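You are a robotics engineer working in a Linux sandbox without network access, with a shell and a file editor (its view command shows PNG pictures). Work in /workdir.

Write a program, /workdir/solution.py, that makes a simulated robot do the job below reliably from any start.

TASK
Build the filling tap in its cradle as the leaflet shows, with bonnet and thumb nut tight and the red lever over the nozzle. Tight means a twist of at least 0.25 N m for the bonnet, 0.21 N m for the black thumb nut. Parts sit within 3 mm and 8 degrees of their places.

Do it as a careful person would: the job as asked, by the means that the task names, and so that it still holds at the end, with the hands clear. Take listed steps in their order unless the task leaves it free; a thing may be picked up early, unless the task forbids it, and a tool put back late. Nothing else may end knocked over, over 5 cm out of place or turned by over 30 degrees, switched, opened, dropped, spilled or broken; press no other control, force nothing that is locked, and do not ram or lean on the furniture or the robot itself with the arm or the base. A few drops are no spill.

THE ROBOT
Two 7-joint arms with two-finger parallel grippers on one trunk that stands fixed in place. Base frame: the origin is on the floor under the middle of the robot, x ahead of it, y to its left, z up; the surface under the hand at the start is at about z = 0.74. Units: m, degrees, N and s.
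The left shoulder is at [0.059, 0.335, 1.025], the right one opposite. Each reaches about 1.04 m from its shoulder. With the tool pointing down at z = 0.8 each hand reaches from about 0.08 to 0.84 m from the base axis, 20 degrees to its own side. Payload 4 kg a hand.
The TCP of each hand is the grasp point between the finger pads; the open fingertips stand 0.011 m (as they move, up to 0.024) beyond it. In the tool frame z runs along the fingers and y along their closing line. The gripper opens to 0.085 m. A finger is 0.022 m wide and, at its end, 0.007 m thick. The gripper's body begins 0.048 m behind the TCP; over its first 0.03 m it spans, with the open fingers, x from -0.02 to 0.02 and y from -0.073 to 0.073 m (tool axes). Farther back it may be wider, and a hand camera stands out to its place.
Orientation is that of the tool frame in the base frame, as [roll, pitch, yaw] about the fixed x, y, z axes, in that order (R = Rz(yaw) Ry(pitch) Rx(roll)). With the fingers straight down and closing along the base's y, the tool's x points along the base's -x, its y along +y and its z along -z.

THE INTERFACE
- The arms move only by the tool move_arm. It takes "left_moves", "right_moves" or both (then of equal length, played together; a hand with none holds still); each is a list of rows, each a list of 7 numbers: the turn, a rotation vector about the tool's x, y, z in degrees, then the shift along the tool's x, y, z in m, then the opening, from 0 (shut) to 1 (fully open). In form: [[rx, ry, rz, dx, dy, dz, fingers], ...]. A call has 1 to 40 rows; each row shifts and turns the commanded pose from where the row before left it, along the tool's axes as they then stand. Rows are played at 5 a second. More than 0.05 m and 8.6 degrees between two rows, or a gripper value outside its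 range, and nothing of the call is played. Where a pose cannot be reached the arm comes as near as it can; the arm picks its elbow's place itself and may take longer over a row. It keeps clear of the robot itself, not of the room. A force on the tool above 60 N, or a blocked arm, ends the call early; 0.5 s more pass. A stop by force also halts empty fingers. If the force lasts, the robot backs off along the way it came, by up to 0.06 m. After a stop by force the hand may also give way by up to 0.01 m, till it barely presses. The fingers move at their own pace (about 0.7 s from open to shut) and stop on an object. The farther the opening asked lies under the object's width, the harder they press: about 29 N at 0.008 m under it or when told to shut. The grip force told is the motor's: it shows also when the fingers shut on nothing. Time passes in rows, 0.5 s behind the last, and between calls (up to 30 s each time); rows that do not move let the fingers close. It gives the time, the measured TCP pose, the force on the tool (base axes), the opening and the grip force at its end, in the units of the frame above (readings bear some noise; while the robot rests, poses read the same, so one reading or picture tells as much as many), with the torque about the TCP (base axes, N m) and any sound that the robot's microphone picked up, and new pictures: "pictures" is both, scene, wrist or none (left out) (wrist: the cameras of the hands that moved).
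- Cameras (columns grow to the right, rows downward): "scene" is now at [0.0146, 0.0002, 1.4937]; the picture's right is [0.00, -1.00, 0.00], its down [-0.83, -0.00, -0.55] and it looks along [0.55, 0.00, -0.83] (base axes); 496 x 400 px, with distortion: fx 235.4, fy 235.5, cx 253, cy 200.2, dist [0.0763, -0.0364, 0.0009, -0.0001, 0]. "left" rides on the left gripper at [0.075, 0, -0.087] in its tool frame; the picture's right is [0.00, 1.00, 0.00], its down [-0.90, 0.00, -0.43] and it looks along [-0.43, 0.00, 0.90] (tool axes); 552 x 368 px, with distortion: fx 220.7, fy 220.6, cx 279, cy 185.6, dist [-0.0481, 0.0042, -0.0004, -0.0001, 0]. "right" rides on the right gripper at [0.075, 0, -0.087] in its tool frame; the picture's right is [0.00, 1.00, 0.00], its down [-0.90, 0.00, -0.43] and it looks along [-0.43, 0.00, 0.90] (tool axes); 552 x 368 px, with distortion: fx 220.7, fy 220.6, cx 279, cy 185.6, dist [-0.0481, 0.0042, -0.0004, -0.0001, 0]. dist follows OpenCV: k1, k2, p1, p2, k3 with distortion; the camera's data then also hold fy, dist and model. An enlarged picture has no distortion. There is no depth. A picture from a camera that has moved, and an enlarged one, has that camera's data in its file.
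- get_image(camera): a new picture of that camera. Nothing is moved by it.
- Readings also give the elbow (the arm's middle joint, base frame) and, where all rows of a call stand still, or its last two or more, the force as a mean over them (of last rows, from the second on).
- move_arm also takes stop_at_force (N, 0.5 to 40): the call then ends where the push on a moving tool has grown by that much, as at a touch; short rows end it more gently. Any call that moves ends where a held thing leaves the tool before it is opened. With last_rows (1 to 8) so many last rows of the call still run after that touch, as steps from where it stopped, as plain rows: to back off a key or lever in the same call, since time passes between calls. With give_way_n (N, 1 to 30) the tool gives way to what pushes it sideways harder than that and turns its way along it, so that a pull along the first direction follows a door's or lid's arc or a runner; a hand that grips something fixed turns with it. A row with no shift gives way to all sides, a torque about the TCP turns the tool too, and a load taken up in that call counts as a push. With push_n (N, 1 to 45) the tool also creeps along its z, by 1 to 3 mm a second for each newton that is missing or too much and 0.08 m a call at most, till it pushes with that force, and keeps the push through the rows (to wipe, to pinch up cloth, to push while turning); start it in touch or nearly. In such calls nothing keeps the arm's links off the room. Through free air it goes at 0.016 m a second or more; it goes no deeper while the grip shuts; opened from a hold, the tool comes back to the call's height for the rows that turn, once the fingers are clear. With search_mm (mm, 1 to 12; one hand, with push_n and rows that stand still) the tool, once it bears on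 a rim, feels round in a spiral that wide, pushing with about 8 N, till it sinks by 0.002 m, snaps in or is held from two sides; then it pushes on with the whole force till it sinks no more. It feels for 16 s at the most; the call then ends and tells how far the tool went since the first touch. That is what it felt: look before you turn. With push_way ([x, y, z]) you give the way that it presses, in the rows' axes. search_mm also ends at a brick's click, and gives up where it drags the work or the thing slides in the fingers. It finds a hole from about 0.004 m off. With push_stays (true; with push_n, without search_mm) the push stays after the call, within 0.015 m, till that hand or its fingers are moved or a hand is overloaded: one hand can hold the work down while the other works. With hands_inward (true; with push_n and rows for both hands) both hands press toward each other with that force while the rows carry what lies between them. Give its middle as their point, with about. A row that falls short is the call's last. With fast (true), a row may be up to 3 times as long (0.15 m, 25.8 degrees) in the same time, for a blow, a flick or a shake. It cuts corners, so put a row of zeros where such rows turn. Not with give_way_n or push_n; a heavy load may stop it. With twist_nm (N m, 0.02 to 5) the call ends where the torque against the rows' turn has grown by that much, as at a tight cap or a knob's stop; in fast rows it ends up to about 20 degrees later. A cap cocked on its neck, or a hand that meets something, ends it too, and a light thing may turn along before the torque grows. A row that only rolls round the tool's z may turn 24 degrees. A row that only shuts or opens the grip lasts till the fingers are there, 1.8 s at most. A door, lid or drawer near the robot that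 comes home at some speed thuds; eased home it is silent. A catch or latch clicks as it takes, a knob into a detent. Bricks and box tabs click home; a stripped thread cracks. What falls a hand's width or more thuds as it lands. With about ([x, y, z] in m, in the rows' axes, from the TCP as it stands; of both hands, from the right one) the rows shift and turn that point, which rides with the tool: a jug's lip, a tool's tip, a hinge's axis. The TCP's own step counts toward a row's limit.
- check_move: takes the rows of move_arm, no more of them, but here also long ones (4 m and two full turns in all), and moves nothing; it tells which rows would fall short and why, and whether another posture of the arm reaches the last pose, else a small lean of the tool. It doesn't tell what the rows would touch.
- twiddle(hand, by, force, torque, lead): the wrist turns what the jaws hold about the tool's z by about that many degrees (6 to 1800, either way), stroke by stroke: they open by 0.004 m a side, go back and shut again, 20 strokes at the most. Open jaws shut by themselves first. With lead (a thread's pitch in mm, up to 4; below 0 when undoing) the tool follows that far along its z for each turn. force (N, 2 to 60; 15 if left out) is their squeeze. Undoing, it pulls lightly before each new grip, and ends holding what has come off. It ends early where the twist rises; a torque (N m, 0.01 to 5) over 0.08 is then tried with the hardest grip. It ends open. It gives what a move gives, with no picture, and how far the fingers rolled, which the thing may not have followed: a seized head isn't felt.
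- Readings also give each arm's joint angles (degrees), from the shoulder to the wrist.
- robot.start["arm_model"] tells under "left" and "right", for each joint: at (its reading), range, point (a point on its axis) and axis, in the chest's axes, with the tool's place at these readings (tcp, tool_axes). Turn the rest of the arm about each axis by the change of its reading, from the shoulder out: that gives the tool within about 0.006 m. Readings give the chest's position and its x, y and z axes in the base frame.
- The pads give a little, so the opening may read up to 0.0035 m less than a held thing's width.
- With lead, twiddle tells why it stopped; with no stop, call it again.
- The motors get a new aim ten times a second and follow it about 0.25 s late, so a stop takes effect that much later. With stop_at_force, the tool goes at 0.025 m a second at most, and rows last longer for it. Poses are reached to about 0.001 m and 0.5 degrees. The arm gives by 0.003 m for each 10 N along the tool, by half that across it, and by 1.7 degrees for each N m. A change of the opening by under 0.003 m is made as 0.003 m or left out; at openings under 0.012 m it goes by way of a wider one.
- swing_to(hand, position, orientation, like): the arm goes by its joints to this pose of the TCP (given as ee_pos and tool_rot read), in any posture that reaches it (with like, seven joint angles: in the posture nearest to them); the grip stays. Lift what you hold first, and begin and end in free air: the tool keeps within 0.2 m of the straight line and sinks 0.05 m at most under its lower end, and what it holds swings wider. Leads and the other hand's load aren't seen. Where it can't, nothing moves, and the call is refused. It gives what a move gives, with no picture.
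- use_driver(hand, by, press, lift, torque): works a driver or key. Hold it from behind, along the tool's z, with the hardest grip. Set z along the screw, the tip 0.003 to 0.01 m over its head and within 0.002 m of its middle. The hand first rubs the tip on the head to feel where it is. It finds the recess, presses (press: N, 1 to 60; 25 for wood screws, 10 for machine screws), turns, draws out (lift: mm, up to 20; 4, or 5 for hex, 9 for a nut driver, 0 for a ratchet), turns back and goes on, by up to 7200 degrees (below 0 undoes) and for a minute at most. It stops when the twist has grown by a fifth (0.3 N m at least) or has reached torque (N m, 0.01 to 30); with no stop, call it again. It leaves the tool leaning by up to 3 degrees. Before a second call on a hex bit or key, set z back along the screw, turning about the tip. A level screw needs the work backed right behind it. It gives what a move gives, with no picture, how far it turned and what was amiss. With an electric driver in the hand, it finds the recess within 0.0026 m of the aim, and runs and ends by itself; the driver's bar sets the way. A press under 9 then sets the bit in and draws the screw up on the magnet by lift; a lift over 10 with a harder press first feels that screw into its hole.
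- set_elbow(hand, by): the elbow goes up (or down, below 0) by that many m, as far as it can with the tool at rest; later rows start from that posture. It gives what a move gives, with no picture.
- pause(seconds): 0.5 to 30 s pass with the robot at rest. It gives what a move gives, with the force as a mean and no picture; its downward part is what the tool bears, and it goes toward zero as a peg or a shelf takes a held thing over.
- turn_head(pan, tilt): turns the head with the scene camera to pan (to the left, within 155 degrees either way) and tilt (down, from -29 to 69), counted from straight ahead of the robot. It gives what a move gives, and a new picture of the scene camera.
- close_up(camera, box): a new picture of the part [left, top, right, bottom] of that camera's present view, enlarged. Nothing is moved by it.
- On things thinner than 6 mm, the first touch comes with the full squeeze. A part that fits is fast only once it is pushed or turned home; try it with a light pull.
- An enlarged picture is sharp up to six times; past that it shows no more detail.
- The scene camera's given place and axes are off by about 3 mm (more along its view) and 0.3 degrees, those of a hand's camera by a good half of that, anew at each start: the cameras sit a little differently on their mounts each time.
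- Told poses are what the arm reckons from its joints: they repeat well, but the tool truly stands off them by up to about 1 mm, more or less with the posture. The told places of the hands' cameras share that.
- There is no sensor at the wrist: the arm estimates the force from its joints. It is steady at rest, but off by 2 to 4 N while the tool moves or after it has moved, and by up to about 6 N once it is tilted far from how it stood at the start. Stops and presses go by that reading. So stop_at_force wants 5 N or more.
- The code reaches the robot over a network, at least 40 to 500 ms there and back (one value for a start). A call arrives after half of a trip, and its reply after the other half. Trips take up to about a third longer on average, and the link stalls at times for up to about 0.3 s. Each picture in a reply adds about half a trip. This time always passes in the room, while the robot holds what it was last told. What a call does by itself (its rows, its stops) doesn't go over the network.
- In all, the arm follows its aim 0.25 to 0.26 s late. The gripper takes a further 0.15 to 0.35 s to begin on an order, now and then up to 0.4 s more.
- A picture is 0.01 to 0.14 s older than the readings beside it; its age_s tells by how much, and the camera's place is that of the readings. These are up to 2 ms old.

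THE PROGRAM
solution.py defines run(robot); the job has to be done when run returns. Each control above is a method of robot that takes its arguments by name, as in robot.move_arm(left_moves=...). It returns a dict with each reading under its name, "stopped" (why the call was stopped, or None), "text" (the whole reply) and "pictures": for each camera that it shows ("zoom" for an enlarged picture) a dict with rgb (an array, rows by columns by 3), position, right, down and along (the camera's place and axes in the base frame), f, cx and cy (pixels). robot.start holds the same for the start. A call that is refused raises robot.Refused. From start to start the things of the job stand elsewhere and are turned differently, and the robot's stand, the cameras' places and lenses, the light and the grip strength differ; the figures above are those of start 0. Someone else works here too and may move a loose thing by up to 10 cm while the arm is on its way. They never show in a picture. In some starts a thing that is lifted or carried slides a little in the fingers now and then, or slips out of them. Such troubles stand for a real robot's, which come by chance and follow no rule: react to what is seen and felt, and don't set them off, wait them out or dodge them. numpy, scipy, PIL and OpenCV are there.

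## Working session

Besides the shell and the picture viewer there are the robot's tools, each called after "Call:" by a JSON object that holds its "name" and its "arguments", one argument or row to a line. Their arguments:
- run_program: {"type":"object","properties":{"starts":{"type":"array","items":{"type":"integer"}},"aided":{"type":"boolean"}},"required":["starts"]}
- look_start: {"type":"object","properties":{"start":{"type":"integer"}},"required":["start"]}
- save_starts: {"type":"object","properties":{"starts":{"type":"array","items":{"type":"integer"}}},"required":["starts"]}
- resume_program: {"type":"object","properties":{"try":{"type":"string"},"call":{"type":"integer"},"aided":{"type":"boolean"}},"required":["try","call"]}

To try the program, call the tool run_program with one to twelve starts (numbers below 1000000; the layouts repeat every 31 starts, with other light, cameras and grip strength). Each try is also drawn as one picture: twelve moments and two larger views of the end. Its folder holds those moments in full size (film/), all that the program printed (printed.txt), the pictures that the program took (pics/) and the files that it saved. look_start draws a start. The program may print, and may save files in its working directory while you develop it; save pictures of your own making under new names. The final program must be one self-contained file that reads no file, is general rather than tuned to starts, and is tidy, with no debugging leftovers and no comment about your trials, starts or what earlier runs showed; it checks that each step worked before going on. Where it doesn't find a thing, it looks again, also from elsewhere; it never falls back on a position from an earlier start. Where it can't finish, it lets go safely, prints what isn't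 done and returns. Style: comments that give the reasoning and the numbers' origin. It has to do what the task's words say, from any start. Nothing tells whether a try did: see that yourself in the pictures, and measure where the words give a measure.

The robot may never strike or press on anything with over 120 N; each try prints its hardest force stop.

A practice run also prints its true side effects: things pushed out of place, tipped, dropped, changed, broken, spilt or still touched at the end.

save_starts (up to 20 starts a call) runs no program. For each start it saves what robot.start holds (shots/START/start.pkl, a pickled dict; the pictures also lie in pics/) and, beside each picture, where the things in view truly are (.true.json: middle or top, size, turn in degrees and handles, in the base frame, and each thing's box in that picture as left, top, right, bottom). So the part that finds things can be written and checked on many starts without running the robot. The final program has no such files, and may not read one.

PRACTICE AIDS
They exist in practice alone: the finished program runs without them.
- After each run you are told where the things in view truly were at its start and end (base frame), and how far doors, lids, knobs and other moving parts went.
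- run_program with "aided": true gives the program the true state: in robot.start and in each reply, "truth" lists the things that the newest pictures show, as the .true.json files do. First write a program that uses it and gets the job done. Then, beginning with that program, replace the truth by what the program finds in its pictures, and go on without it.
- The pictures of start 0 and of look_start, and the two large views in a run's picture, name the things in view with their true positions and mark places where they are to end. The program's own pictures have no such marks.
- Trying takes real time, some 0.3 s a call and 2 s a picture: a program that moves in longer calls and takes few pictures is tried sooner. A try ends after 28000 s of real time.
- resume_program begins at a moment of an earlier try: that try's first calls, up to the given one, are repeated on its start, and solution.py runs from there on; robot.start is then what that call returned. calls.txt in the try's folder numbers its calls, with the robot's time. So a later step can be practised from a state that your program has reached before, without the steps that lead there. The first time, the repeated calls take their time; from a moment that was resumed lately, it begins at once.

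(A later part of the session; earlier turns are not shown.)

```bash
cd /workdir; cat src/3_parts.py src/4_arm.py
```

```text
# ---------------------------------------------------------------------------- the parts

DOWN = pose(roll=180)       # a hand with the fingers straight down and its camera on the +x side
PAD = 11.                   # half the width of a finger
LEANS = np.array([0, 3, 6, 10, 14, 18, 22, 26, -3, -6, -10, -14, -18, -22, -26])
STEEP = np.r_[25:70:5, -65:-20:5]       # leans that leave room for a quarter turn to the other side


def fingertip(gap):
    """How far the fingertips stand beyond the TCP. They swing on links 57 mm long, which gives
    the told 11 mm when open and 24 mm when shut."""
    return np.sqrt(57.05 ** 2 - (gap / 2 - 5) ** 2) - 32.8


def grips(point, width, spins, leans=LEANS, creep=.3):
    """Poses of a hand whose fingertips come down to a point and no lower, for every spin about the
    vertical and every lean about the closing line. With each degree of lean their low corner creeps
    nearer to the point, so that the pads still cover a flat part."""
    spin, lean = grid(spins, leans).T
    aside = np.clip(creep * lean, -10, 10)
    rise = (PAD - abs(aside)) * abs(np.sin(np.radians(lean)))
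    return (pose(point[0], point[1], point[2] + rise, spin) @ DOWN
            @ pose(pitch=lean) @ pose(aside, 0, -fingertip(width)))


def ring(outside, bore, height, colour, chamfer=0.):
    edges = [circle(radius, z) for radius in (outside, bore + chamfer) for z in (0, height)]
    if chamfer:
        edges += [circle(bore, chamfer), circle(bore, height - chamfer)]
    return Shape(edges, [barrel(outside, 0, height)], [tube(outside, 0, height, bore)],
                 colour, [circle((outside + bore) / 2, .8 * height)])


def seat_shape():
    """It stands on its rim, with its axis along x and its middle at the origin. Edge-on between the pads,
    only the two short ends of its tread tell its place, so they get many points."""
    upright = pose(pitch=90)
    tread = barrel(16, -1.8, 1.8, step=.3)
    return Shape([circle(radius, z, upright) for radius in (15.3, 9.8) for z in (-2.55, 2.55)],
                 [np.c_[carry(upright, tread[:, :3]), carry(upright, tread[:, 3:])]],
                 [placed(tube(15.4, -2.55, 2.55, 9.8), upright)], "blue", [circle(13, 0, upright)])


def ball_shape():
    """The stem's ball, with its middle as the origin. It is bored and flattened along x."""
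    face = sphere(17.1)
    return Shape([circle(9.6, side, pose(pitch=90)) for side in (-13.6, 13.6)], [face[abs(face[:, 0]) < 13.6]],
                 [lambda points: np.maximum(norm(points, axis=-1) - 17.1, abs(points[..., 0]) - 13.6),
                  tube(6.05, 0, 58.5), tube(4.1, 0, 78.3)])


BALL = ball_shape()


def stem_shape():
    """Under the ball is a spigot; over it are the shaft, a square 8 mm across and the thread."""
    square = ([rectangle((-4, 4), (-4, 4), z, 1) for z in (58.5, 65.1)]
              + [stroke((x, y, 58.5), (x, y, 65.1), step=1) for x in (-4, 4) for y in (-4, 4)])
    return Shape([BALL.edges, circle(6.05, 58.5), circle(3, 79.3)] + square,
                 [BALL.faces, barrel(4.8, -22.2, -17), barrel(6.05, 16, 58.5), barrel(4.1, 66.5, 78.3)],
                 [BALL.solid, tube(4.8, -22.2, 0), block((-4, 4), (-4, 4), (58.5, 65.1))],
                 "steel", [circle(7, 3), stroke((0, 0, 58), (0, 0, 78), step=3)])


def bonnet_shape():
    """A round flange under a hexagon whose flats face along x."""
    corners = carry(pose(yaw=np.arange(30, 400, 60)), np.array([[25.45, 0, 0]]))[:, 0]
    walls = [block((10.55, 22.05), (-12.7, 12.7), (0, 25), yaw) for yaw in range(0, 360, 60)]
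    return Shape([circle(30.05, 7.2), circle(10.55, 25), circle(6.45, 17),
                  stroke(*corners + [0, 0, 7.2]), stroke(*corners + [0, 0, 25])],
                 [], walls + [tube(30, 0, 7.2, 6.45), tube(20, 0, 17, 6.45)], "steel", [circle(17, 25)])


def lever_shape():
    """The square hole is at the origin and the red sleeve along +x."""
    return Shape([rectangle((-11.9, 12), (-11, 11), 8), rectangle((-4.3, 4.3), (-4.3, 4.3), 8, 1),
                  rectangle((40.3, 121), (-8.1, 8.1), 8.5, 4),
                  stroke((12, 8, 6), (40, 8, 6)), stroke((12, -8, 6), (40, -8, 6))],
                 [], [block((-12, 12), (-11, 11), (0, 7.9)), block((12, 121), (-8, 8), (0, 5.9))],
                 "red", [stroke((45, 0, 8), (118, 0, 8), step=4)])


class Stance:
    """A way for a part to rest on a floor at z = 0, and the grips that take it from there."""

    def __init__(self, width, hold, rest=np.eye(4), period=0, spins=(0,), leans=LEANS, creep=.3, drop=0.):
        self.width = width      # the fingers' gap when they hold it
        self.rest = rest        # its pose
        self.period = period    # the turn about the vertical after which it looks the same, 0 if round
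        self.play = 12 if period else 0     # how far a fit may turn it from a first guess
        self.drop = drop        # how high it is let go when it is stood up again, for the fingers' sake
        # In the part's own frame: the hand's poses, with the fingertips down to the hold, and the
        # turns that make no difference to it.
        self.grips = inv(rest) @ grips(hold, width, spins, leans, creep)
        self.turns = inv(rest) @ pose(yaw=np.arange(0, 360, period or 15)) @ rest

    def headings(self, shape):
        """Its poses for a search: half a step moves no edge by more than about 4 mm."""
        step = min(np.degrees(8 / norm(carry(self.rest, shape.points)[:, :2], axis=1).max()), 22.5)
        return pose(yaw=span(0, self.period, step)[:-1] if self.period else [0]) @ self.rest


def on_its_side(width, height):
    """A ring that lies on its round face. Turned upright, it hangs over the pads' other corner."""
    return Stance(width, (0, 0, 2), pose(-height / 2, 0, width / 2, pitch=90), 180, leans=STEEP, drop=12)


@dataclass(eq=False)
class Part:
    """A part and how it is handled. Its frame has z up as it stands in the finished tap."""
    name: str
    shape: Shape
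    home: np.ndarray        # its place in the finished tap, in the casting's frame
    upright: Stance
    fallen: Stance = None
    drop: float = 0.        # how far above its home it is let go
    rolls: tuple = (0,)     # turns about its x that make no difference
    straddle: float = 14.   # the gap at which the fingertips can press on its top
    lean: float = 4.        # how far it may lean in the tap before the rest is on
    sag: tuple = ()         # the shift and turn by which it is likely to lie off its place till then
    sure: float = CLUTTER   # the score that tells it from the bare tap, whose steel has many round edges
    faint: float = 0.       # what is added to its scores for an outline that is hard to see
    rack: tuple = (np.inf, np.inf)      # where the board has a raised rest for it
    lead: float = 0.        # its thread's pitch
    tight: float = 0.       # the twist that it needs, in N m
    pace: float = 0.        # how far it is turned in a row
    where: np.ndarray = None    # its pose as last seen; None while it is lost or in a hand
    last: np.ndarray = None     # the point where it was last known to be
    built: bool = False

    def __post_init__(self):
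        self.stance = self.upright
        self.foot = self.upright.rest[2, 3]
        self.top = self.shape.points[:, 2].max()
        self.hint = None, self.upright, CLUTTER     # while it is lost: the likeliest pose, its stance and score
        self.doubts = []                            # the stances and points where it only seemed to be
        self.ways = (self.upright.turns[:, None] @ pose(roll=self.rolls)).reshape(-1, 4, 4)     # to put it in

    def points(self, where):
        return carry(where, self.shape.points)

    def lose(self):
        self.last, self.where, self.hint = self.where[:3, 3], None, (None, self.upright, CLUTTER)

    def doubt(self):
        self.lose()
        self.doubts.append((self.stance, self.last))

    def sighting(self, where, stance, score):
        """A sighting counts for less where one has come to nothing before."""
        doubts = sum(was is stance and norm(at - where[:3, 3]) < 15 for was, at in self.doubts)
        return where, stance, score + self.faint - .15 * doubts


def make_parts():
    """The parts in the leaflet's order."""
    nut = Shape([circle(14.25, z) for z in (0, 13)] + [circle(4.3, z) for z in (0, 13)], [],
                [tube(14.2, 0, 13, 4.3)], "black", [circle(9, 13)])
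    # Only the washer's top face shows well: its chamfers and sides mirror what lies round it.
    washer = Shape([circle(10.8, 3), circle(4.9, 3)], [], [tube(10.8, 0, 3, 4.5)], "steel", [circle(7.8, 3)])
    return [
        # A seat is let go with the fingertips just over the rim; a third of it is in its slot by then.
        *[Part("blue seat ring", seat_shape(), pose(side * 16.55, 0, 27),
               Stance(5.2, (0, 0, 21), pose(z=16), 180, (90,)),
               Stance(32, (0, 0, .3), pose(z=2.55, pitch=90), leans=STEEP, drop=7),
               drop=26.3, rolls=range(-24, 25, 6), straddle=0, lean=20) for side in (-1, 1)],
        # Held by its square, the stem lines up with the pads, and so its bore with the pipe.
        # Fallen, it lies on its ball and its end. Its outline mirrors what lies round it.
        Part("ball stem", stem_shape(), pose(z=27.2), Stance(8, (0, 0, 82.2), pose(z=22.2), 180, (0, 90)),
             Stance(12.1, (39.5, 0, 1), pose(z=17.1, pitch=99.5) @ pose(yaw=90), 360, (0, 180), STEEP),
             straddle=0, sure=.45, faint=.06),
        # The soft gasket only stays round when it is held by its wall, and only stays in the fingers
        # when they reach past it. The inner finger's links meet the stem's end 24 mm before it is down.
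        Part("red gasket", ring(30.05, 24.05, 4, "red"), pose(z=46.5),
             Stance(8.4, (0, 26, -2.5), spins=(0, 180), drop=3), drop=24, straddle=40, rack=(-189.5, 75)),
        # Its twist grows by 0.1 N m a degree once it is down, so it is turned slowly.
        Part("bonnet", bonnet_shape(), pose(z=50.3), Stance(44.1, (0, 0, 13), period=60, spins=(30,)),
             drop=5.7, straddle=26, sure=.42, lead=2, tight=.25, pace=3),
        Part("yellow packing", ring(9.85, 6.6, 10, "yellow", .8), pose(z=67.3),
             Stance(19.7, (0, 0, 3)), on_its_side(19.7, 10), drop=6),
        Part("brown collar", ring(12.75, 6.55, 7, "brown", .8), pose(z=77),
             Stance(25.5, (0, 0, 1.2)), on_its_side(25.5, 7), drop=.5),
        # It goes on 2 degrees off the nozzle's line, away from the stop pin, which it would only just
        # clear. Its own weight tips it by 9 degrees, and the washer with it, till the nut is down.
        Part("red lever", lever_shape(), pose(z=85.2, yaw=2), Stance(22, (0, 0, 1.2), period=360, spins=(0, 180)),
             lean=12, rack=(102.5, -100)),
        # The washer is thin, so the fingers reach past it, and with their very corners if they lean.
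        Part("washer", washer, pose(z=92.7), Stance(21.7, (0, 0, -2), creep=.5, drop=2.5),
             drop=5.5, lean=14, sag=(1.4, 0, 1.3, 0, 8), sure=.35, rack=(40.5, -100)),
        Part("black thumb nut", nut, pose(z=95.5), Stance(30, (0, 0, 3)), on_its_side(30, 13),
             drop=8.2, lean=8, lead=1.25, tight=.21, pace=10)]


RIM = 57.4          # the height of the bowl's rim
STEM_TOP = 106.     # the height of the stem's end, once it is in
BOARD = ((-254.5, 285.5), (-150, 130))
ROOM = ((-620, 560), (-410, 150))       # the free part of the table, from the left wall and up to the leaflet
TABLE, RACK = -10., 8.      # the heights of the table and of the rests on the board
SLOTS = ((-209.5, -94.5), (-154.5, -94.5))      # the seats' racks
RESTS = union([tube(7.7, 0, RACK, at=(40.5, -100))]      # the washer's post and the lever's rails
              + [block((x - 3, x + 3), (-114, -86), (0, RACK)) for x in (110, 210)])


def casting_shape():
    """The bowl's rim gives the casting's place; the two hexagons on its pipe and the outer walls
    of the two slots for the seats give its heading."""
    edges = [circle(34.65, RIM), circle(31.95, RIM)]
    for side in (-1, 1):
        section = [(-17.2, 37.1), (0, 47), (17.2, 37.1)]
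        edges += [stroke((side * 38, y, z), (side * 60, y, z)) for y, z in section]
        edges += [stroke(*[(side * x, y, z) for y, z in section]) for x in (38, 60)]
        edges += [stroke((side * 19.9, -16, 46), (side * 19.9, 16, 46))]
    return Shape(edges, [], [tube(34.6, 0, RIM, 32)])


CASTING = casting_shape()
STEM_END = Shape([circle(2.95, STEM_TOP), circle(4, STEM_TOP - 1.4)], [barrel(4, 97, STEM_TOP - 1.4)],
                 [tube(2.95, 0, STEM_TOP), tube(4, 0, STEM_TOP - 1.4)])
SLOT = Shape([rectangle((-3.1, 3.1), (-16.2, 16.2), 10.5), rectangle((-7.8, 7.8), (-20, 20), 10.5)],
             [], [block((-7.8, 7.8), (-20, 20), (0, 10))])
BOARD_EDGE = Shape([rectangle(*BOARD, 0, step=6)], [], [block(*BOARD, (TABLE, -1))])


def ground(points):
    return np.minimum(block(*BOARD, (TABLE, 0))(points), points[..., 2] - TABLE)


def walls(points):
    """The room's corner, on the left and at the back."""
    return np.minimum(points[..., 0] - ROOM[0][0], 385 - points[..., 1])


def leaflet(points):
    """It leans back from just behind the board."""
    x, y, z = np.moveaxis(points, -1, 0)
    return np.maximum((152 + .45 * z - y) / 1.1, abs(x - 40) - 220)


# What stands fixed, in the site's frame.
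BOWL = bounded(union([tube(34.6, 0, RIM, 30.5), tube(31, 0, 46, 26)]
                     + [block((side * 20, side * 27), (-17, 17), (0, 46)) for side in (-1, 1)]), (0, 0), 35)
PIPE = bounded(union([block((side * 33, end), (-14, 14), (0, 41)) for side, end in ((-1, -83), (1, 116))]
                     + [block((side * 33, side * 60), (-17, 17), (0, 37)) for side in (-1, 1)]      # its hexagons
                     + [block((side * 37, side * 59), (-28, 28), (0, 32)) for side in (-1, 1)]),    # the cradle
               (16, 0), 101)
FIXTURES = [
    PIPE,
    bounded(tube(3, 0, 92.7, at=(54, -12.3)), (54, -12.3), 3),                                 # stop pin
    bounded(union([block((-197 + side * 14, -197 + side * 17.5), (-36, 6), (0, 32)) for side in (-1, 1)]
                  + [block((-214, -180), (-15 + side * 17, -15 + side * 21), (0, 32)) for side in (-1, 1)]),
            (-197, -15), 28),                                                                  # stem's holder
    bounded(union([placed(SLOT.solid, pose(*slot)) for slot in SLOTS]), (-182, -94), 45),      # seats' racks
    bounded(union([block((-225, -154), (y - 2.5, y + 2.5), (0, RACK - .5)) for y in (56, 94)]),
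            (-189.5, 75), 45),                                                                 # gasket's rails
    leaflet, walls]


# ---------------------------------------------------------------------------- the arms

SPARE_REACH = 6.        # an arm stretched further than this short of straight moves badly
SPARE_ANGLE = 15.       # nearer to the end of a joint's range, the elbow swings out instead
GIVE = 3.5              # the pads give by up to this much
STILL = [0.] * 6


def rolling(angle, pace):
    """Rows that roll a hand about its fingers, clockwise as seen from the wrist."""
    count = int(abs(angle) / pace) + 1
    return [[0, 0, angle / count, 0, 0, 0]] * count + [STILL]


def hand_boxes(gap):
    """The hand as boxes (x, y and z ranges in the tool frame), the two pads first."""
    tip, inner = fingertip(gap), gap / 2
    fingers = [((-PAD, PAD), (inner, inner + 7), (tip - 38, tip)),           # pad
               ((-14, 14), (inner + 5, inner + 13), (tip - 30, tip - 9)),    # its backing
               ((-18, 18), (inner + 5, inner + 21), (tip - 40, tip - 24)),   # joint
               ((-20, 20), (inner + 1, min(inner + 42, 73)), (-48, tip - 40))]   # links
    boxes = [(xs, (side * ys[0], side * ys[1]), zs) for xs, ys, zs in fingers for side in (1, -1)]
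    return boxes + [((-20, 20), (-73, 73), (-78, -48)),       # body, as told
                    ((-56, 56), (-46, 46), (-360, -78)),      # wrist
                    ((56, 97), (-17, 17), (-112, -76))]       # camera


def hand_points(gap):
    """Points all over the outside of the hand, closer together toward the fingertips."""
    points = []
    for ranges in hand_boxes(gap):
        low, high = np.sort(ranges).T
        step = 4 if high[2] > -10 else 10 if low[2] > -200 else 15
        cloud = grid(*[span(a, b, step) for a, b in zip(low, high)])
        points.append(cloud[((cloud == low) | (cloud == high)).any(1)])
    return np.vstack(points)


class Arm:
    """One arm with its hand and camera."""

    def __init__(self, robot, side):
        self.robot, self.side = robot, side
        start = robot.start
        self.error = np.zeros(3)        # the hand's true less its told place, in the base's axes
        self.read(start)
        self.opening = self.gap
        model = start["arm_model"][side]
        joints = 1000 * np.array(model["point"])
        self.shoulder = (np.array(start["chest axes"]).T @ [*joints[0, :2], joints[1, 2]]
                         + 1000 * np.array(start["chest position"]))
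        self.upper = norm(joints[3] - joints[1])
        self.fore = norm(joints[5] - joints[3])
        self.hand = norm(1000 * np.array(model["tcp"]) - joints[5])
        self.reach = self.upper + self.fore - SPARE_REACH
        self.mirror = np.sign(model["axis"][0][2])    # the two arms count their joints oppositely
        self.lens = start["pictures"][side]
        self.mount = inv(self.pose) @ camera_pose(self.lens)
        self.camera_error = np.zeros(3)               # true less told place, in the tool's axes
        self.limits = np.array(model["range"])[:, 1] - SPARE_ANGLE
        self.load = None        # the part in the fingers
        self.held = None        # and its pose in the tool's frame

    def read(self, reply):
        def value(name):
            return np.array(reply[f"{self.side}_{name}"], float)
        roll, pitch, yaw = value("tool_rot")
        self.pose = pose(*1000 * value("ee_pos") + self.error, yaw, pitch, roll)
        self.aim = self.pose        # the pose that the next rows will start from
        self.gap = 1000 * float(value("finger_gap"))
        self.force = value("force")
        self.twist = float(value("moment")[2])
        self.joints = value("joint angles")
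        self.stopped = reply["stopped"]

    # Reach and posture

    def stretch(self, poses):
        """From the shoulder to the wrist."""
        return poses[..., :3, 3] - self.hand * poses[..., :3, 2] - self.shoulder

    def posture(self, poses):
        """The seven joint angles for these poses with the elbow straight above the arm's line."""
        line = self.stretch(poses)
        length = np.minimum(norm(line, axis=-1), self.upper + self.fore - 1)
        upper, fore = self.upper, self.fore
        lift = np.degrees(np.arctan2(line[..., 2], norm(line[..., :2], axis=-1))
                          + np.arccos((upper ** 2 + length ** 2 - fore ** 2) / (2 * upper * length)))
        bend = np.degrees(np.arccos((length ** 2 - upper ** 2 - fore ** 2) / (2 * upper * fore)))
        wrist = inv(pose(yaw=bearing(line), pitch=90 - lift + bend)) @ poses
        return np.stack([self.mirror * bearing(line), 90 - lift, 0 * lift, bend,
                         -self.mirror * bearing(wrist[..., :3, 2]), tilt_of(wrist),
                         self.mirror * bearing(wrist[..., 2, :3])], -1)

    def strain(self, poses):
        """How awkward these poses are: leaning, a rolled wrist and a stretched arm all count."""
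        length, joints = norm(self.stretch(poses), axis=-1), self.posture(poses)
        cost = (180 - tilt_of(poses)) / 3 + (joints[..., 6] / 70) ** 2 + np.maximum(length - self.reach + 30, 0) / 10
        bent = joints[..., 5] > 2 * SPARE_ANGLE     # a straight wrist has to spin round for small moves
        return np.where((length <= self.reach) & (abs(joints) < self.limits).all(-1) & bent, cost, np.inf)

    def roll(self, at):
        """How far the hand's camera is turned from outward, as the wrist's last joint has it."""
        return self.mirror * self.posture(at)[6]

    def outward(self, point):
        """The bearing of a point from the shoulder. The wrist's roll is in the middle of its
        range when the hand's camera is on that side."""
        return float(bearing(point - self.shoulder))

    def within_reach(self, goal):
        """The pose, leaned outward about the fingertips as little as needed: that brings the wrist nearer."""
        axis = unit(np.cross(goal[:3, 3] - self.shoulder, [0, 0, 1]))
        for _ in range(120):
            if norm(self.stretch(goal)) <= self.reach:
                break
            goal = turned(goal @ pose(z=20), .5 * axis) @ pose(z=-20)
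        return goal

    def line(self, start, end, step=40.):
        """Poses from start to end, a row apart. The turn is split into a heading and a lean, and
        the heading goes the way round that the wrist's range allows."""
        def split(at):
            axis = np.cross([0, 0, -1], at[:3, 2])
            lean = unit(axis) * (180 - tilt_of(at))
            roll = self.roll(at) + self.outward(at[:3, 3])
            return np.r_[at[:3, 3], roll + wrap(yaw_of(turned(at, -lean)) - roll), lean]
        first, last = split(start), split(end)
        change = last - first
        count = int(max(norm(change[:3]) / step, (abs(change[3]) + norm(change[4:])) / 8)) + 1
        return [self.within_reach(turned(pose(*values[:4]) @ DOWN, values[4:]))
                for values in np.linspace(first, last, count + 1)[1:]]

    # Moving

    def play(self, rows, **options):
        """Plays rows of turn and shift. True if nothing stopped them."""
        rows = [[*map(float, row[:3]), *(float(v) / 1000 for v in row[3:]),
                 float(np.clip(self.opening / 85, 0, 1))] for row in rows]
        for first in range(0, len(rows), 40):
            self.read(self.robot.move_arm(**{f"{self.side}_moves": rows[first:first + 40]}, **options))
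            if self.has_lost_load():
                raise Trouble("it slipped out of the fingers")
            if self.stopped:
                return False
        return True

    def follow(self, path, **options):
        """Goes through these poses. The hand comes to rest some 0.5 mm off its aim, another way
        each time, so only a third of that is made good in the next move; more would hunt."""
        rows = []
        for start, end in zip([self.aim] + path, path):
            turn, shift = difference(start, end)
            parts = int(max(norm(turn) / 8.5, norm(shift) / 49)) + 1    # the limits of a row
            for part in range(parts):
                done = Rotation.from_rotvec(turn * part / parts, degrees=True)
                rows.append([*turn / parts, *done.inv().apply(shift / parts)])
        arrived = self.play(rows + [STILL], **options)    # the still row lets the arm catch up
        turn, shift = difference(path[-1], self.pose)
        if arrived and norm(shift) < 1.6 and norm(turn) < 1:
            self.aim = path[-1] @ turned(pose(*shift / 3), turn / 3)
        return arrived

    def travel(self, path):
        """Goes through free air."""
        if not self.follow(path):
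            raise Trouble(f"the {self.side} arm {self.stopped}")

    def move(self, goal, step=40., **options):
        return self.follow(self.line(self.aim, goal, step), **options)

    def feel(self, goal, force=10.):
        """Goes gently down toward a pose, and gives the height that is left where it meets something.
        The force reading wanders, so a stop only counts when a second try gets no further."""
        for _ in range(4):
            before = self.pose[2, 3]
            arrived = self.move(goal, step=5, stop_at_force=force)
            left = self.pose[2, 3] - goal[2, 3]
            if arrived and left > 1.6:      # it bears on something, too lightly for a stop: ease off
                self.aim = goal
                self.follow([raised(goal, left)])
            if arrived or left < 1.2 or before - self.pose[2, 3] < 1.5:
                break
        return left

    def push(self, rows, force, **options):
        """Plays rows while the hand presses straight down."""
        return self.play(rows, push_n=force, push_way=(-self.pose[2, :3]).tolist(), **options)

    def ease(self, force):
        """Ends a push. One that was not stopped leaves the arm's aim 0.75 mm per newton under the hand."""
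        if not self.stopped:
            self.follow([raised(self.pose, .75 * force)])

    def set_fingers(self, gap):
        self.opening = gap
        self.follow([self.aim])

    def has_lost_load(self):
        return self.load is not None and self.gap < self.load.stance.width - GIVE

    def release(self, spare):
        """Under 12 mm the fingers would go by way of a wider gap."""
        self.set_fingers(max(self.load.stance.width + spare, 13.5))
        self.load = None

    def swing(self, goal):
        """Goes through free air by the joints, and ends with the elbow up."""
        self.read(self.robot.swing_to(
            hand=self.side, position=(goal[:3, 3] / 1000).tolist(), like=self.posture(goal).tolist(),
            orientation=Rotation.from_matrix(goal[:3, :3]).as_euler("xyz", degrees=True).tolist()))

    # Seeing

    def screens(self, at):
        """What the hand itself puts in its camera's way, in a given pose."""
        fingers = placed(union([block(*ranges) for ranges in hand_boxes(self.gap)[:8]]), at)
        return [fingers, placed(self.load.shape.solid, at @ self.held)] if self.load else [fingers]

    def look(self, points, margin, solids=()):
        """An enlarged picture of these points; the solids may stand in the way."""
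        picture = close_up(self.robot, self.side, self.lens, self.pose @ self.mount, points, margin)
        error = self.error + self.pose[:3, :3] @ self.camera_error
        return View(picture, error, self.screens(self.pose) + list(solids))
```

```bash
cd /workdir; sed -n 1,400p src/5_job.py
```

```text
# ---------------------------------------------------------------------------- the job

SAFE = 123.             # whatever travels stays this far above the board: 6 mm over the unscrewed nut
SPARE_GAP = 8.          # the fingers come down 4 mm clear of a part on each side
TRIES = 8               # for each part
HAND = hand_points(0)


def best(found):
    """Of entries that end with a score, the one with the highest."""
    return max(found, key=lambda entry: entry[-1])


def find_bore(views, where):
    """The stem looks the same after a quarter turn but for its ball, so that alone decides."""
    return max(where @ pose(yaw=[0, 90]), key=lambda turn: fit(views, BALL, turn, (1.5, 1.5, 3, 0, 0, 0))[1])


@dataclass
class Place:
    """Where a part is to be let go."""
    frame: np.ndarray       # the pose of what takes it
    goals: np.ndarray       # the part's poses in that frame; any of them will do
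    rise: float             # how far over the goal its way in begins
    solids: list            # what the hand has to keep clear of there
    landmark: Shape = None  # what shows the frame in a picture


class Job:
    def __init__(self, robot):
        self.robot = robot
        self.arms = [Arm(robot, side) for side in ("right", "left")]
        self.active = None      # the arm that is out over the board; the other one is parked
        self.parts = make_parts()
        *self.seats, self.stem, self.gasket, self.bonnet, _, _, self.lever, _, _ = self.parts
        self.site = None
        self.casting = None     # it has a degree and a millimetre or two of play in its cradle
        self.lens = None        # the scene camera's data, as the head stands
        self.scene_error = np.zeros(3)

    # The room as it is known

    def on_site(self, x, y, z=0.):
        return (self.site @ [x, y, z, 1])[:3]

    def loose(self):
        return [part for part in self.parts if not part.built and all(part is not arm.load for arm in self.arms)]

    @staticmethod
    def bodies(parts, but=None):
        return [bounded(placed(part.shape.solid, part.where), part.where[:2, 3], part.shape.radius)
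                for part in parts if part.where is not None and part is not but]

    def round_tap(self, but=None):
        """The solids that stand round the tap, which a hand at work on it has to miss."""
        return [placed(solid, self.site) for solid in FIXTURES] + self.bodies(self.loose(), but)

    def solids(self, but=None):
        return [placed(solid, self.site) for solid in FIXTURES + [BOWL]] + self.bodies(self.parts, but)

    def floor(self, points, part):
        """The height in the site's frame of what a part would rest on at these points."""
        flat = carry(inv(self.site), points)[:, :2]
        low, high = np.transpose(BOARD)
        on_board = ((low - 5 < flat) & (flat < high + 5)).all(1)      # it may overhang, and be seen 5 mm off
        return np.where(norm(flat - part.rack, axis=1) < 15, RACK, np.where(on_board, 0., TABLE))

    def clearance(self, hand, cloud, solids):
        """How near a hand comes to things when it is lowered straight into this pose. Only the
        fingers' ends may touch the ground."""
        points = carry(hand, cloud)
        over_ground = placed(ground, self.site)(points[cloud[:, 2] < 0]).min()
        points = np.vstack([points + [0, 0, rise] for rise in range(0, 100, 12)])
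        low = points[:, 2] < self.site[2, 3] + SAFE
        low[:len(cloud)] = True
        return min(over_ground, union(solids)(points[low]).min())

    def plan(self, stages, gap, arms=None):
        """Chooses among ways to do something. Each stage gives the hand's poses, as a table with a
        cell for each way, and the solids to keep clear of. Gives the arm and its pose at each stage."""
        cloud = hand_points(gap)
        tables = np.broadcast_arrays(*[poses for poses, _ in stages])
        ways = []
        for arm in arms or self.arms:
            costs = sum(arm.strain(poses) for poses, _ in stages) + 4 * (arm is not self.active)
            ways += [(costs[cell], arm, cell) for cell in zip(*np.nonzero(np.isfinite(costs)))]
        known, least, choice = {}, np.inf, None
        for cost, arm, cell in sorted(ways, key=lambda way: way[0]):
            for table, (_, solids) in zip(tables, stages):
                if solids and cost < least:
                    key = table[cell].tobytes()
                    if key not in known:
                        known[key] = self.clearance(table[cell], cloud, solids)
                    # Under 2 mm is within the errors of sight and arm; over 10 mm is ample.
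                    cost += np.inf if known[key] < 2 else 1.5 * max(10 - known[key], 0)
            if cost < least:
                least, choice = cost, (arm, [table[cell].copy() for table in tables])
        if choice is None:
            raise Blocked("no hand can get at it")
        return choice

    # Getting about

    def height(self, arm, at):
        """How high over the board the lowest point of the hand and its load is in this pose."""
        points = np.vstack([HAND, arm.load.points(arm.held)]) if arm.load else HAND
        return carry(at, points)[:, 2].min() - self.site[2, 3]

    def overhead(self, arm, at):
        return raised(at, max(SAFE - self.height(arm, at), 0))

    def go_over(self, arm, goal, gap=None):
        """Straight up to the safe height, then across to above the goal. The fingers only take up a
        new gap once they are clear."""
        if self.height(arm, arm.aim) < SAFE - 3:
            arm.travel(arm.line(arm.aim, self.overhead(arm, arm.aim), step=15))
        if gap is not None:
            arm.opening = gap
        path = arm.line(arm.aim, self.overhead(arm, goal))
        arm.travel([arm.within_reach(self.overhead(arm, at)) for at in path])

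    def hover(self, arm, point, roll, gap=None):
        """Takes the empty hand over a point, with its camera turned this far from outward. It stays
        120 mm from the wall, as the camera stands out by 97 mm."""
        point = point + max(120 - placed(walls, self.site)(point), 0) * self.site[:3, 0]
        self.go_over(arm, pose(*point, arm.outward(point) + roll) @ DOWN @ pose(x=-15), gap)

    @staticmethod
    def parked(arm):
        """High and to the side: out of the other arm's way and of the head's view of the board."""
        side = np.sign(arm.shoulder[1])
        return pose(340, side * 420, 1030, side * 15) @ DOWN

    def use(self, arm):
        """Makes this arm the one that works; with None, both are parked."""
        if self.active not in (None, arm):
            self.go_over(self.active, self.parked(self.active))
        self.active = arm
        return arm

    def nearest(self, point):
        return min(self.arms, key=lambda arm: norm(point - arm.shoulder))

    # Finding things

    def scene(self, point, radius):
        picture = close_up(self.robot, "scene", self.lens, camera_pose(self.lens), point, radius)
        return View(picture, self.scene_error)

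    def scene_without_hands(self, point, radius):
        """The parked hands are painted over, since their fingers would pass for the black nut."""
        view = self.scene(point, radius)
        for arm in self.arms:
            points = carry(arm.pose, 1.2 * hand_points(arm.gap))
            if (view.pixel_size(points) > 0).all():     # in front of the camera
                cv2.fillConvexPoly(view.rgb, cv2.convexHull(view.pixels(points).astype(np.int32)), (0, 128, 0))
        return view

    def find_board(self):
        """The green board gives the site but for a half turn, which the casting on it settles."""
        size, middle = np.ptp(BOARD, axis=1), np.mean(BOARD, axis=1)
        level = TABLE_GUESS - TABLE if self.site is None else self.site[2, 3]
        for pan, tilt in (0, 48), (25, 48), (-25, 48), (0, 30), (0, 65), (55, 48), (-55, 48), (0, 45):
            self.lens = self.robot.turn_head(pan=pan, tilt=tilt)["pictures"]["scene"]
            view = View(self.lens, self.scene_error)
            mask = cv2.morphologyEx(view.mask("green").astype(np.uint8), cv2.MORPH_OPEN, np.ones((3, 3)))
            for outline in cv2.findContours(mask, cv2.RETR_EXTERNAL, cv2.CHAIN_APPROX_NONE)[0]:
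                points = view.on_level(outline[:, 0], level)[:, :2].astype(np.float32)
                centre, sides, yaw = cv2.minAreaRect(points)
                if abs(np.sort(sides)[::-1] / size - 1).max() > .2:
                    continue
                whole, inner = self.scene([*centre, level], 250), self.scene([*centre, level], 100)
                rough = pose(*centre, level, yaw + 90 * (sides[0] < sides[1])) @ pose(*-middle)
                board, _ = fit([whole], BOARD_EDGE, rough, (20, 20, 0, 4, 0, 0))
                casting, score = best(fit([inner], CASTING, site, (6, 6, 0, 0, 0, 0))
                                      for site in (board, board @ pose(*2 * middle, yaw=180)))
                if score > SEEN:
                    return casting
        raise Trouble("the board with the casting is not to be seen")

    def follow_board(self, arm):
        """Looks whether someone has shifted the board with all that is on it, and follows it if so."""
        self.go_over(arm, self.parked(arm))
        site = self.find_board()
        turn, shift = difference(self.site, site)
        if norm(shift) > 5 or norm(turn) > 2:       # more than the head's camera errs
            motion = site @ inv(self.site)
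            self.site, self.casting = site, motion @ self.casting
            for part in self.parts:
                if part.where is not None:
                    part.where = motion @ part.where

    def calibrate(self, arm):
        """Finds the casting as this arm reckons, and how its camera really sits. The camera's error
        turns with the hand while the casting stays put, so looks from three sides part the two.
        A touch on the rim then parts the camera's error along its view from the board's height.
        The head's camera and the second arm are set right by the first arm."""
        self.use(arm)
        looks = []
        for roll in 100, 0, -100, 50, -50:
            if len(looks) < 3:
                self.hover(arm, self.on_site(0, 0, RIM), roll, 60)
                view = arm.look(carry(self.site, CASTING.points), 10)
                where, score = fit([view], CASTING, self.site, (11, 11, 10, 2.5, 0, 0))
                if score > SEEN:
                    looks.append((where, arm.pose))
        if len(looks) < 3:
            raise Trouble(f"the {arm.side} hand's camera does not show the casting")
        yaw = yaw_of(sum(where for where, _ in looks))

        def solve(level):
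            factors = np.vstack([np.c_[np.eye(3, 2), -hand[:3, :3]] for _, hand in looks])
            seen = np.concatenate([where[:3, 3] - [0, 0, level] for where, _ in looks])
            result = np.linalg.lstsq(factors, seen, rcond=None)[0]
            return pose(*result[:2], level, yaw), result[2:]

        casting, _ = solve(self.site[2, 3])
        # Open fingers would fold under the touch, so they are shut. The rim's radius is 33 mm.
        _, (touch,) = self.plan([(casting @ grips((-33, 0, RIM), 0, (90, 270)), self.round_tap())], 0, [arm])
        self.go_over(arm, touch, 0)
        rise = arm.feel(raised(touch, -20)) - 20
        if abs(rise) > 17:
            raise Trouble("the casting's rim is not to be felt where it was seen")
        casting, arm.camera_error = solve(casting[2, 3] + rise)
        if self.casting is None:
            self.scene_error = casting[:3, 3] - self.site[:3, 3]
            self.site, self.casting = pose(*self.scene_error) @ self.site, casting
        else:
            arm.error = self.casting[:3, 3] - casting[:3, 3]
            arm.aim = pose(*arm.error) @ arm.aim

    def sightings(self, view, part, stance):
        """The places where a picture seems to show a part in this stance, with their scores."""
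        middles = [tube(7, -np.inf, np.inf, at=other.where[:2, 3]) for other in self.parts if other.where is not None]
        taken = union(self.bodies(self.parts) + middles + [placed(solid, self.site) for solid in (BOWL, leaflet)])
        room = placed(block(*ROOM, (-SAFE, SAFE)), self.site)

        def allowed(points, rest):
            floor = rest[2, 3] - stance.rest[2, 3] - self.site[2, 3]
            result = (abs(self.floor(points, part) - floor) < 1) & (room(points) < 0)
            result[result] = taken(points[result] + [0, 0, 2]) > 5
            return result

        rests = np.vstack([self.site @ pose(z=floor) @ stance.headings(part.shape) for floor in (TABLE, 0, RACK)])
        # Any two straight edges would pass for the stem's shaft, but little else looks like its ball.
        colour, tried = "mirror" if part is self.stem else part.shape.colour, []
        for guess in scan(view, part.shape, colour, rests, allowed):
            if len(tried) < 8 and sum(norm(guess[:3, 3] - other) < 8 for other in tried) < 3:
                tried.append(guess[:3, 3])
                where, score = fit([view], part.shape, guess, (3, 3, 0, stance.play, 0, 0))
                if view.shown(part.shape, where) > .5 and view.coloured(part.shape, where, colour) > .4:
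                    overlaps = taken(part.points(where)).min() < -2.5       # then its edges may be another's
                    sighting = part.sighting(where, stance, score - .1 * overlaps)
                    yield sighting
                    if sighting[-1] > .6:       # nothing else scores as high
                        return

    def search(self, views, needed=()):
        """Looks through pictures for the parts that are lost. The bright and big ones go first, so
        that a hole or a shadow in them is not taken for a small grey one. Much clutter looks like a
        fallen part, so that stance is only tried for one that is needed and nowhere stands upright."""
        own_screens = [view.screens for view in views]
        lost = [part for part in self.loose() if part.where is None]
        for part in sorted(lost, key=lambda part: (part.shape.colour in GREY, -part.shape.radius)):
            stances = [part.upright, part.fallen] if part.fallen and part in needed else [part.upright]
            for stance in stances:
                if part.where is None:
                    for view, screens in zip(views, own_screens):
                        view.screens = screens + self.solids()
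                        part.hint = best([part.hint, *self.sightings(view, part, stance)])
                    if part.hint[-1] > FOUND:
                        part.where, part.stance, _ = part.hint

    def look_round(self, point, needed):
        arm = self.use(self.nearest(point))
        self.hover(arm, np.r_[point[:2], self.site[2, 3] + 190], 0, 85)
        self.search([arm.look(point, 130)], needed)

    def search_tap(self, part):
        """Looks for a part that has dropped onto the tap, beside the stem. It may lie at any height
        there, which only two pictures can tell."""
        tap = union([placed(solid, self.site) for solid in (PIPE, BOWL)]
                    + self.bodies([other for other in self.parts if other.built]))

        def allowed(points, _):
            feet = points - [0, 0, part.foot]
            return ((tap(feet) < .7 * min(part.shape.radius, 30)) & (tap(feet + [0, 0, 6]) > 0)
                    & (norm(points[:, :2] - self.site[:2, 3], axis=1) > 9))

        arm = self.use(self.nearest(self.site[:3, 3]))
        views = self.two_looks(arm, part, carry(self.site, grid((-80, 120), (-35, 35), [RIM])), (-50, 50), 85)
        rests = np.vstack([self.site @ pose(z=z) @ part.upright.headings(part.shape) for z in range(32, 100, 8)])
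        for view in views:
            for guess in scan(view, part.shape, part.shape.colour, rests, allowed)[:12]:
                where, score = fit(views, part.shape, guess, (4, 4, 5, part.upright.play, 12, 12))
                if view.shown(part.shape, where) > .5 and view.coloured(part.shape, where) > .4:
                    part.hint = best([part.hint, part.sighting(where, part.upright, score)])
        if part.hint[-1] > FOUND:
            part.where, part.stance, _ = part.hint

    def survey(self, needed):
        """Finds lost parts: where they were last and on the tap, with the head's camera on the board and
        round it, with a hand's camera there, first behind the casting, where the head cannot see, and then
        as far as one may roll. Failing that, the likeliest place has to do till a close look tells."""
        def lost():
            return [part for part in needed if part.where is None]

        def from_head(radius, *places):
            if lost():
                self.use(None)
                self.search([self.scene_without_hands(self.on_site(*place), radius) for place in places], needed)

        for part in lost():
            if part.last is not None:
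                self.look_round(part.last, needed)
                if part.where is None:
                    self.search_tap(part)
        from_head(150, (-170, -10), (15, -10), (200, -10))
        from_head(170, (-350, -60), (-120, -240), (160, -240), (380, -60))
        for place in ((0, 80), (-170, 30), (190, 30), (0, -100), (-300, -80), (330, -80), (-130, -230), (160, -230),
                      (-300, 80), (330, 80)):
            if lost():
                self.look_round(self.on_site(*place), needed)
        from_head(150, (-500, 30), (-500, -280), (-250, -310), (0, -310), (250, -310), (450, -280), (450, 30))
        for part in lost():
            part.where, part.stance, _ = part.hint

    def two_looks(self, arm, part, points, rolls, gap=None):
        """Pictures of a part from two sides, which also tell its height."""
        views = []
        for roll in rolls:
            self.hover(arm, points.mean(0), np.clip(roll, -130, 130), gap)
            views.append(arm.look(points, 14, self.solids(but=part)))
        return views

    def inspect(self, part, arm, roll):
        """Takes a close look at a part, and makes sure of its neighbours too: someone may have moved
        things since they were seen."""
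        play = part.stance.play
        views = self.two_looks(arm, part, part.points(part.where), (roll - np.copysign(75, roll), roll),
                               part.stance.width + SPARE_GAP)
        # From afar the standing stem looks much alike from all sides, so every heading gets a try.
        standing_stem = part.stance is self.stem.upright
        guesses = part.where @ pose(yaw=np.arange(0, 90, 22.5) if standing_stem else [0])
        where, _ = best(fit(views, part.shape, guess, (8, 8, 0, play, 0, 0)) for guess in guesses)
        where, score = refit(views, part.shape, where, (1, 1, 0, play / 2, 0, 0), (4, 4, 10, play / 2, 12, 12), 2.5)
        if score + part.faint < SEEN or max(view.coloured(part.shape, where) for view in views) < .3:
            part.doubt()
            self.follow_board(arm)
            raise Trouble("it is not where it was seen before")
        part.where = find_bore(views, where) if standing_stem else where

        wide = arm.look(where[:3, 3], 120)
        for other in self.loose():
            if other is not part and other.where is not None:
                wide.screens = arm.screens(arm.pose) + self.solids(but=other)
                if wide.shown(other.shape, other.where) > .7:
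                    other.where, score = fit([wide], other.shape, other.where, (7, 7, 0, other.stance.play, 0, 0))
                    if score < CLUTTER:
                        other.lose()
        wide.screens = arm.screens(arm.pose)
        self.search([wide])

    # Places

    def place_in_tap(self, part):
        goals = raised(part.home, part.drop) @ part.ways
        mouth = STEM_TOP if self.stem.built else RIM
        rise = max(mouth + part.foot + 4 - goals[0, 2, 3], 0)
        return Place(self.casting, goals, rise, self.round_tap(but=part), CASTING)

    def free_spots(self, part, near):
        """Poses in the site's frame where a part can stand on the board, the best first: 45 mm from
        everything else will do, and then the nearer the better."""
        x, y, yaw = grid(span(-235, 265, 20), span(-130, 110, 20), np.arange(0, 360, 15)).T
        spots = pose(x, y, 0, yaw) @ part.upright.rest
        points = carry(spots, part.shape.points[::len(part.shape.points) // 16])
        room = union(self.solids(but=part) + [placed(RESTS, self.site)])(carry(self.site, points)).min(1)
        low, high = np.transpose(BOARD)
        inside = ((low + 10 < points[..., :2]) & (points[..., :2] < high - 10)).all((1, 2))
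        merit = np.minimum(room, 45) - .05 * norm((self.site @ spots)[:, :3, 3] - near, axis=1)
        return spots[inside][np.argsort(-merit[inside])[:96]]

    def place_aside(self, part):
        """A place where a part can wait upright; a seat needs an empty rack for that."""
        drop, solids = part.stance.drop, self.solids(but=part)
        if part not in self.seats:
            return Place(self.site, raised(self.free_spots(part, part.where[:3, 3]), drop), 20, solids)
        others = union(self.bodies(self.parts, but=part) + [placed(BOWL, self.site)])
        rack = max((self.site @ pose(*slot) for slot in SLOTS), key=lambda rack: others(raised(rack, 5)[None, :3, 3]))
        return Place(rack, raised(part.upright.rest, drop) @ part.ways, 20, solids, SLOT)

    # Taking and placing

    def plan_carry(self, part, place):
        """The arm and its pose to take a part so that it can be brought to this place."""
        lifted = part.points(raised(part.where, np.arange(2., 40, 2)))
        if any(body(lifted).min() < 0 for body in self.bodies(self.loose(), but=part)):
```

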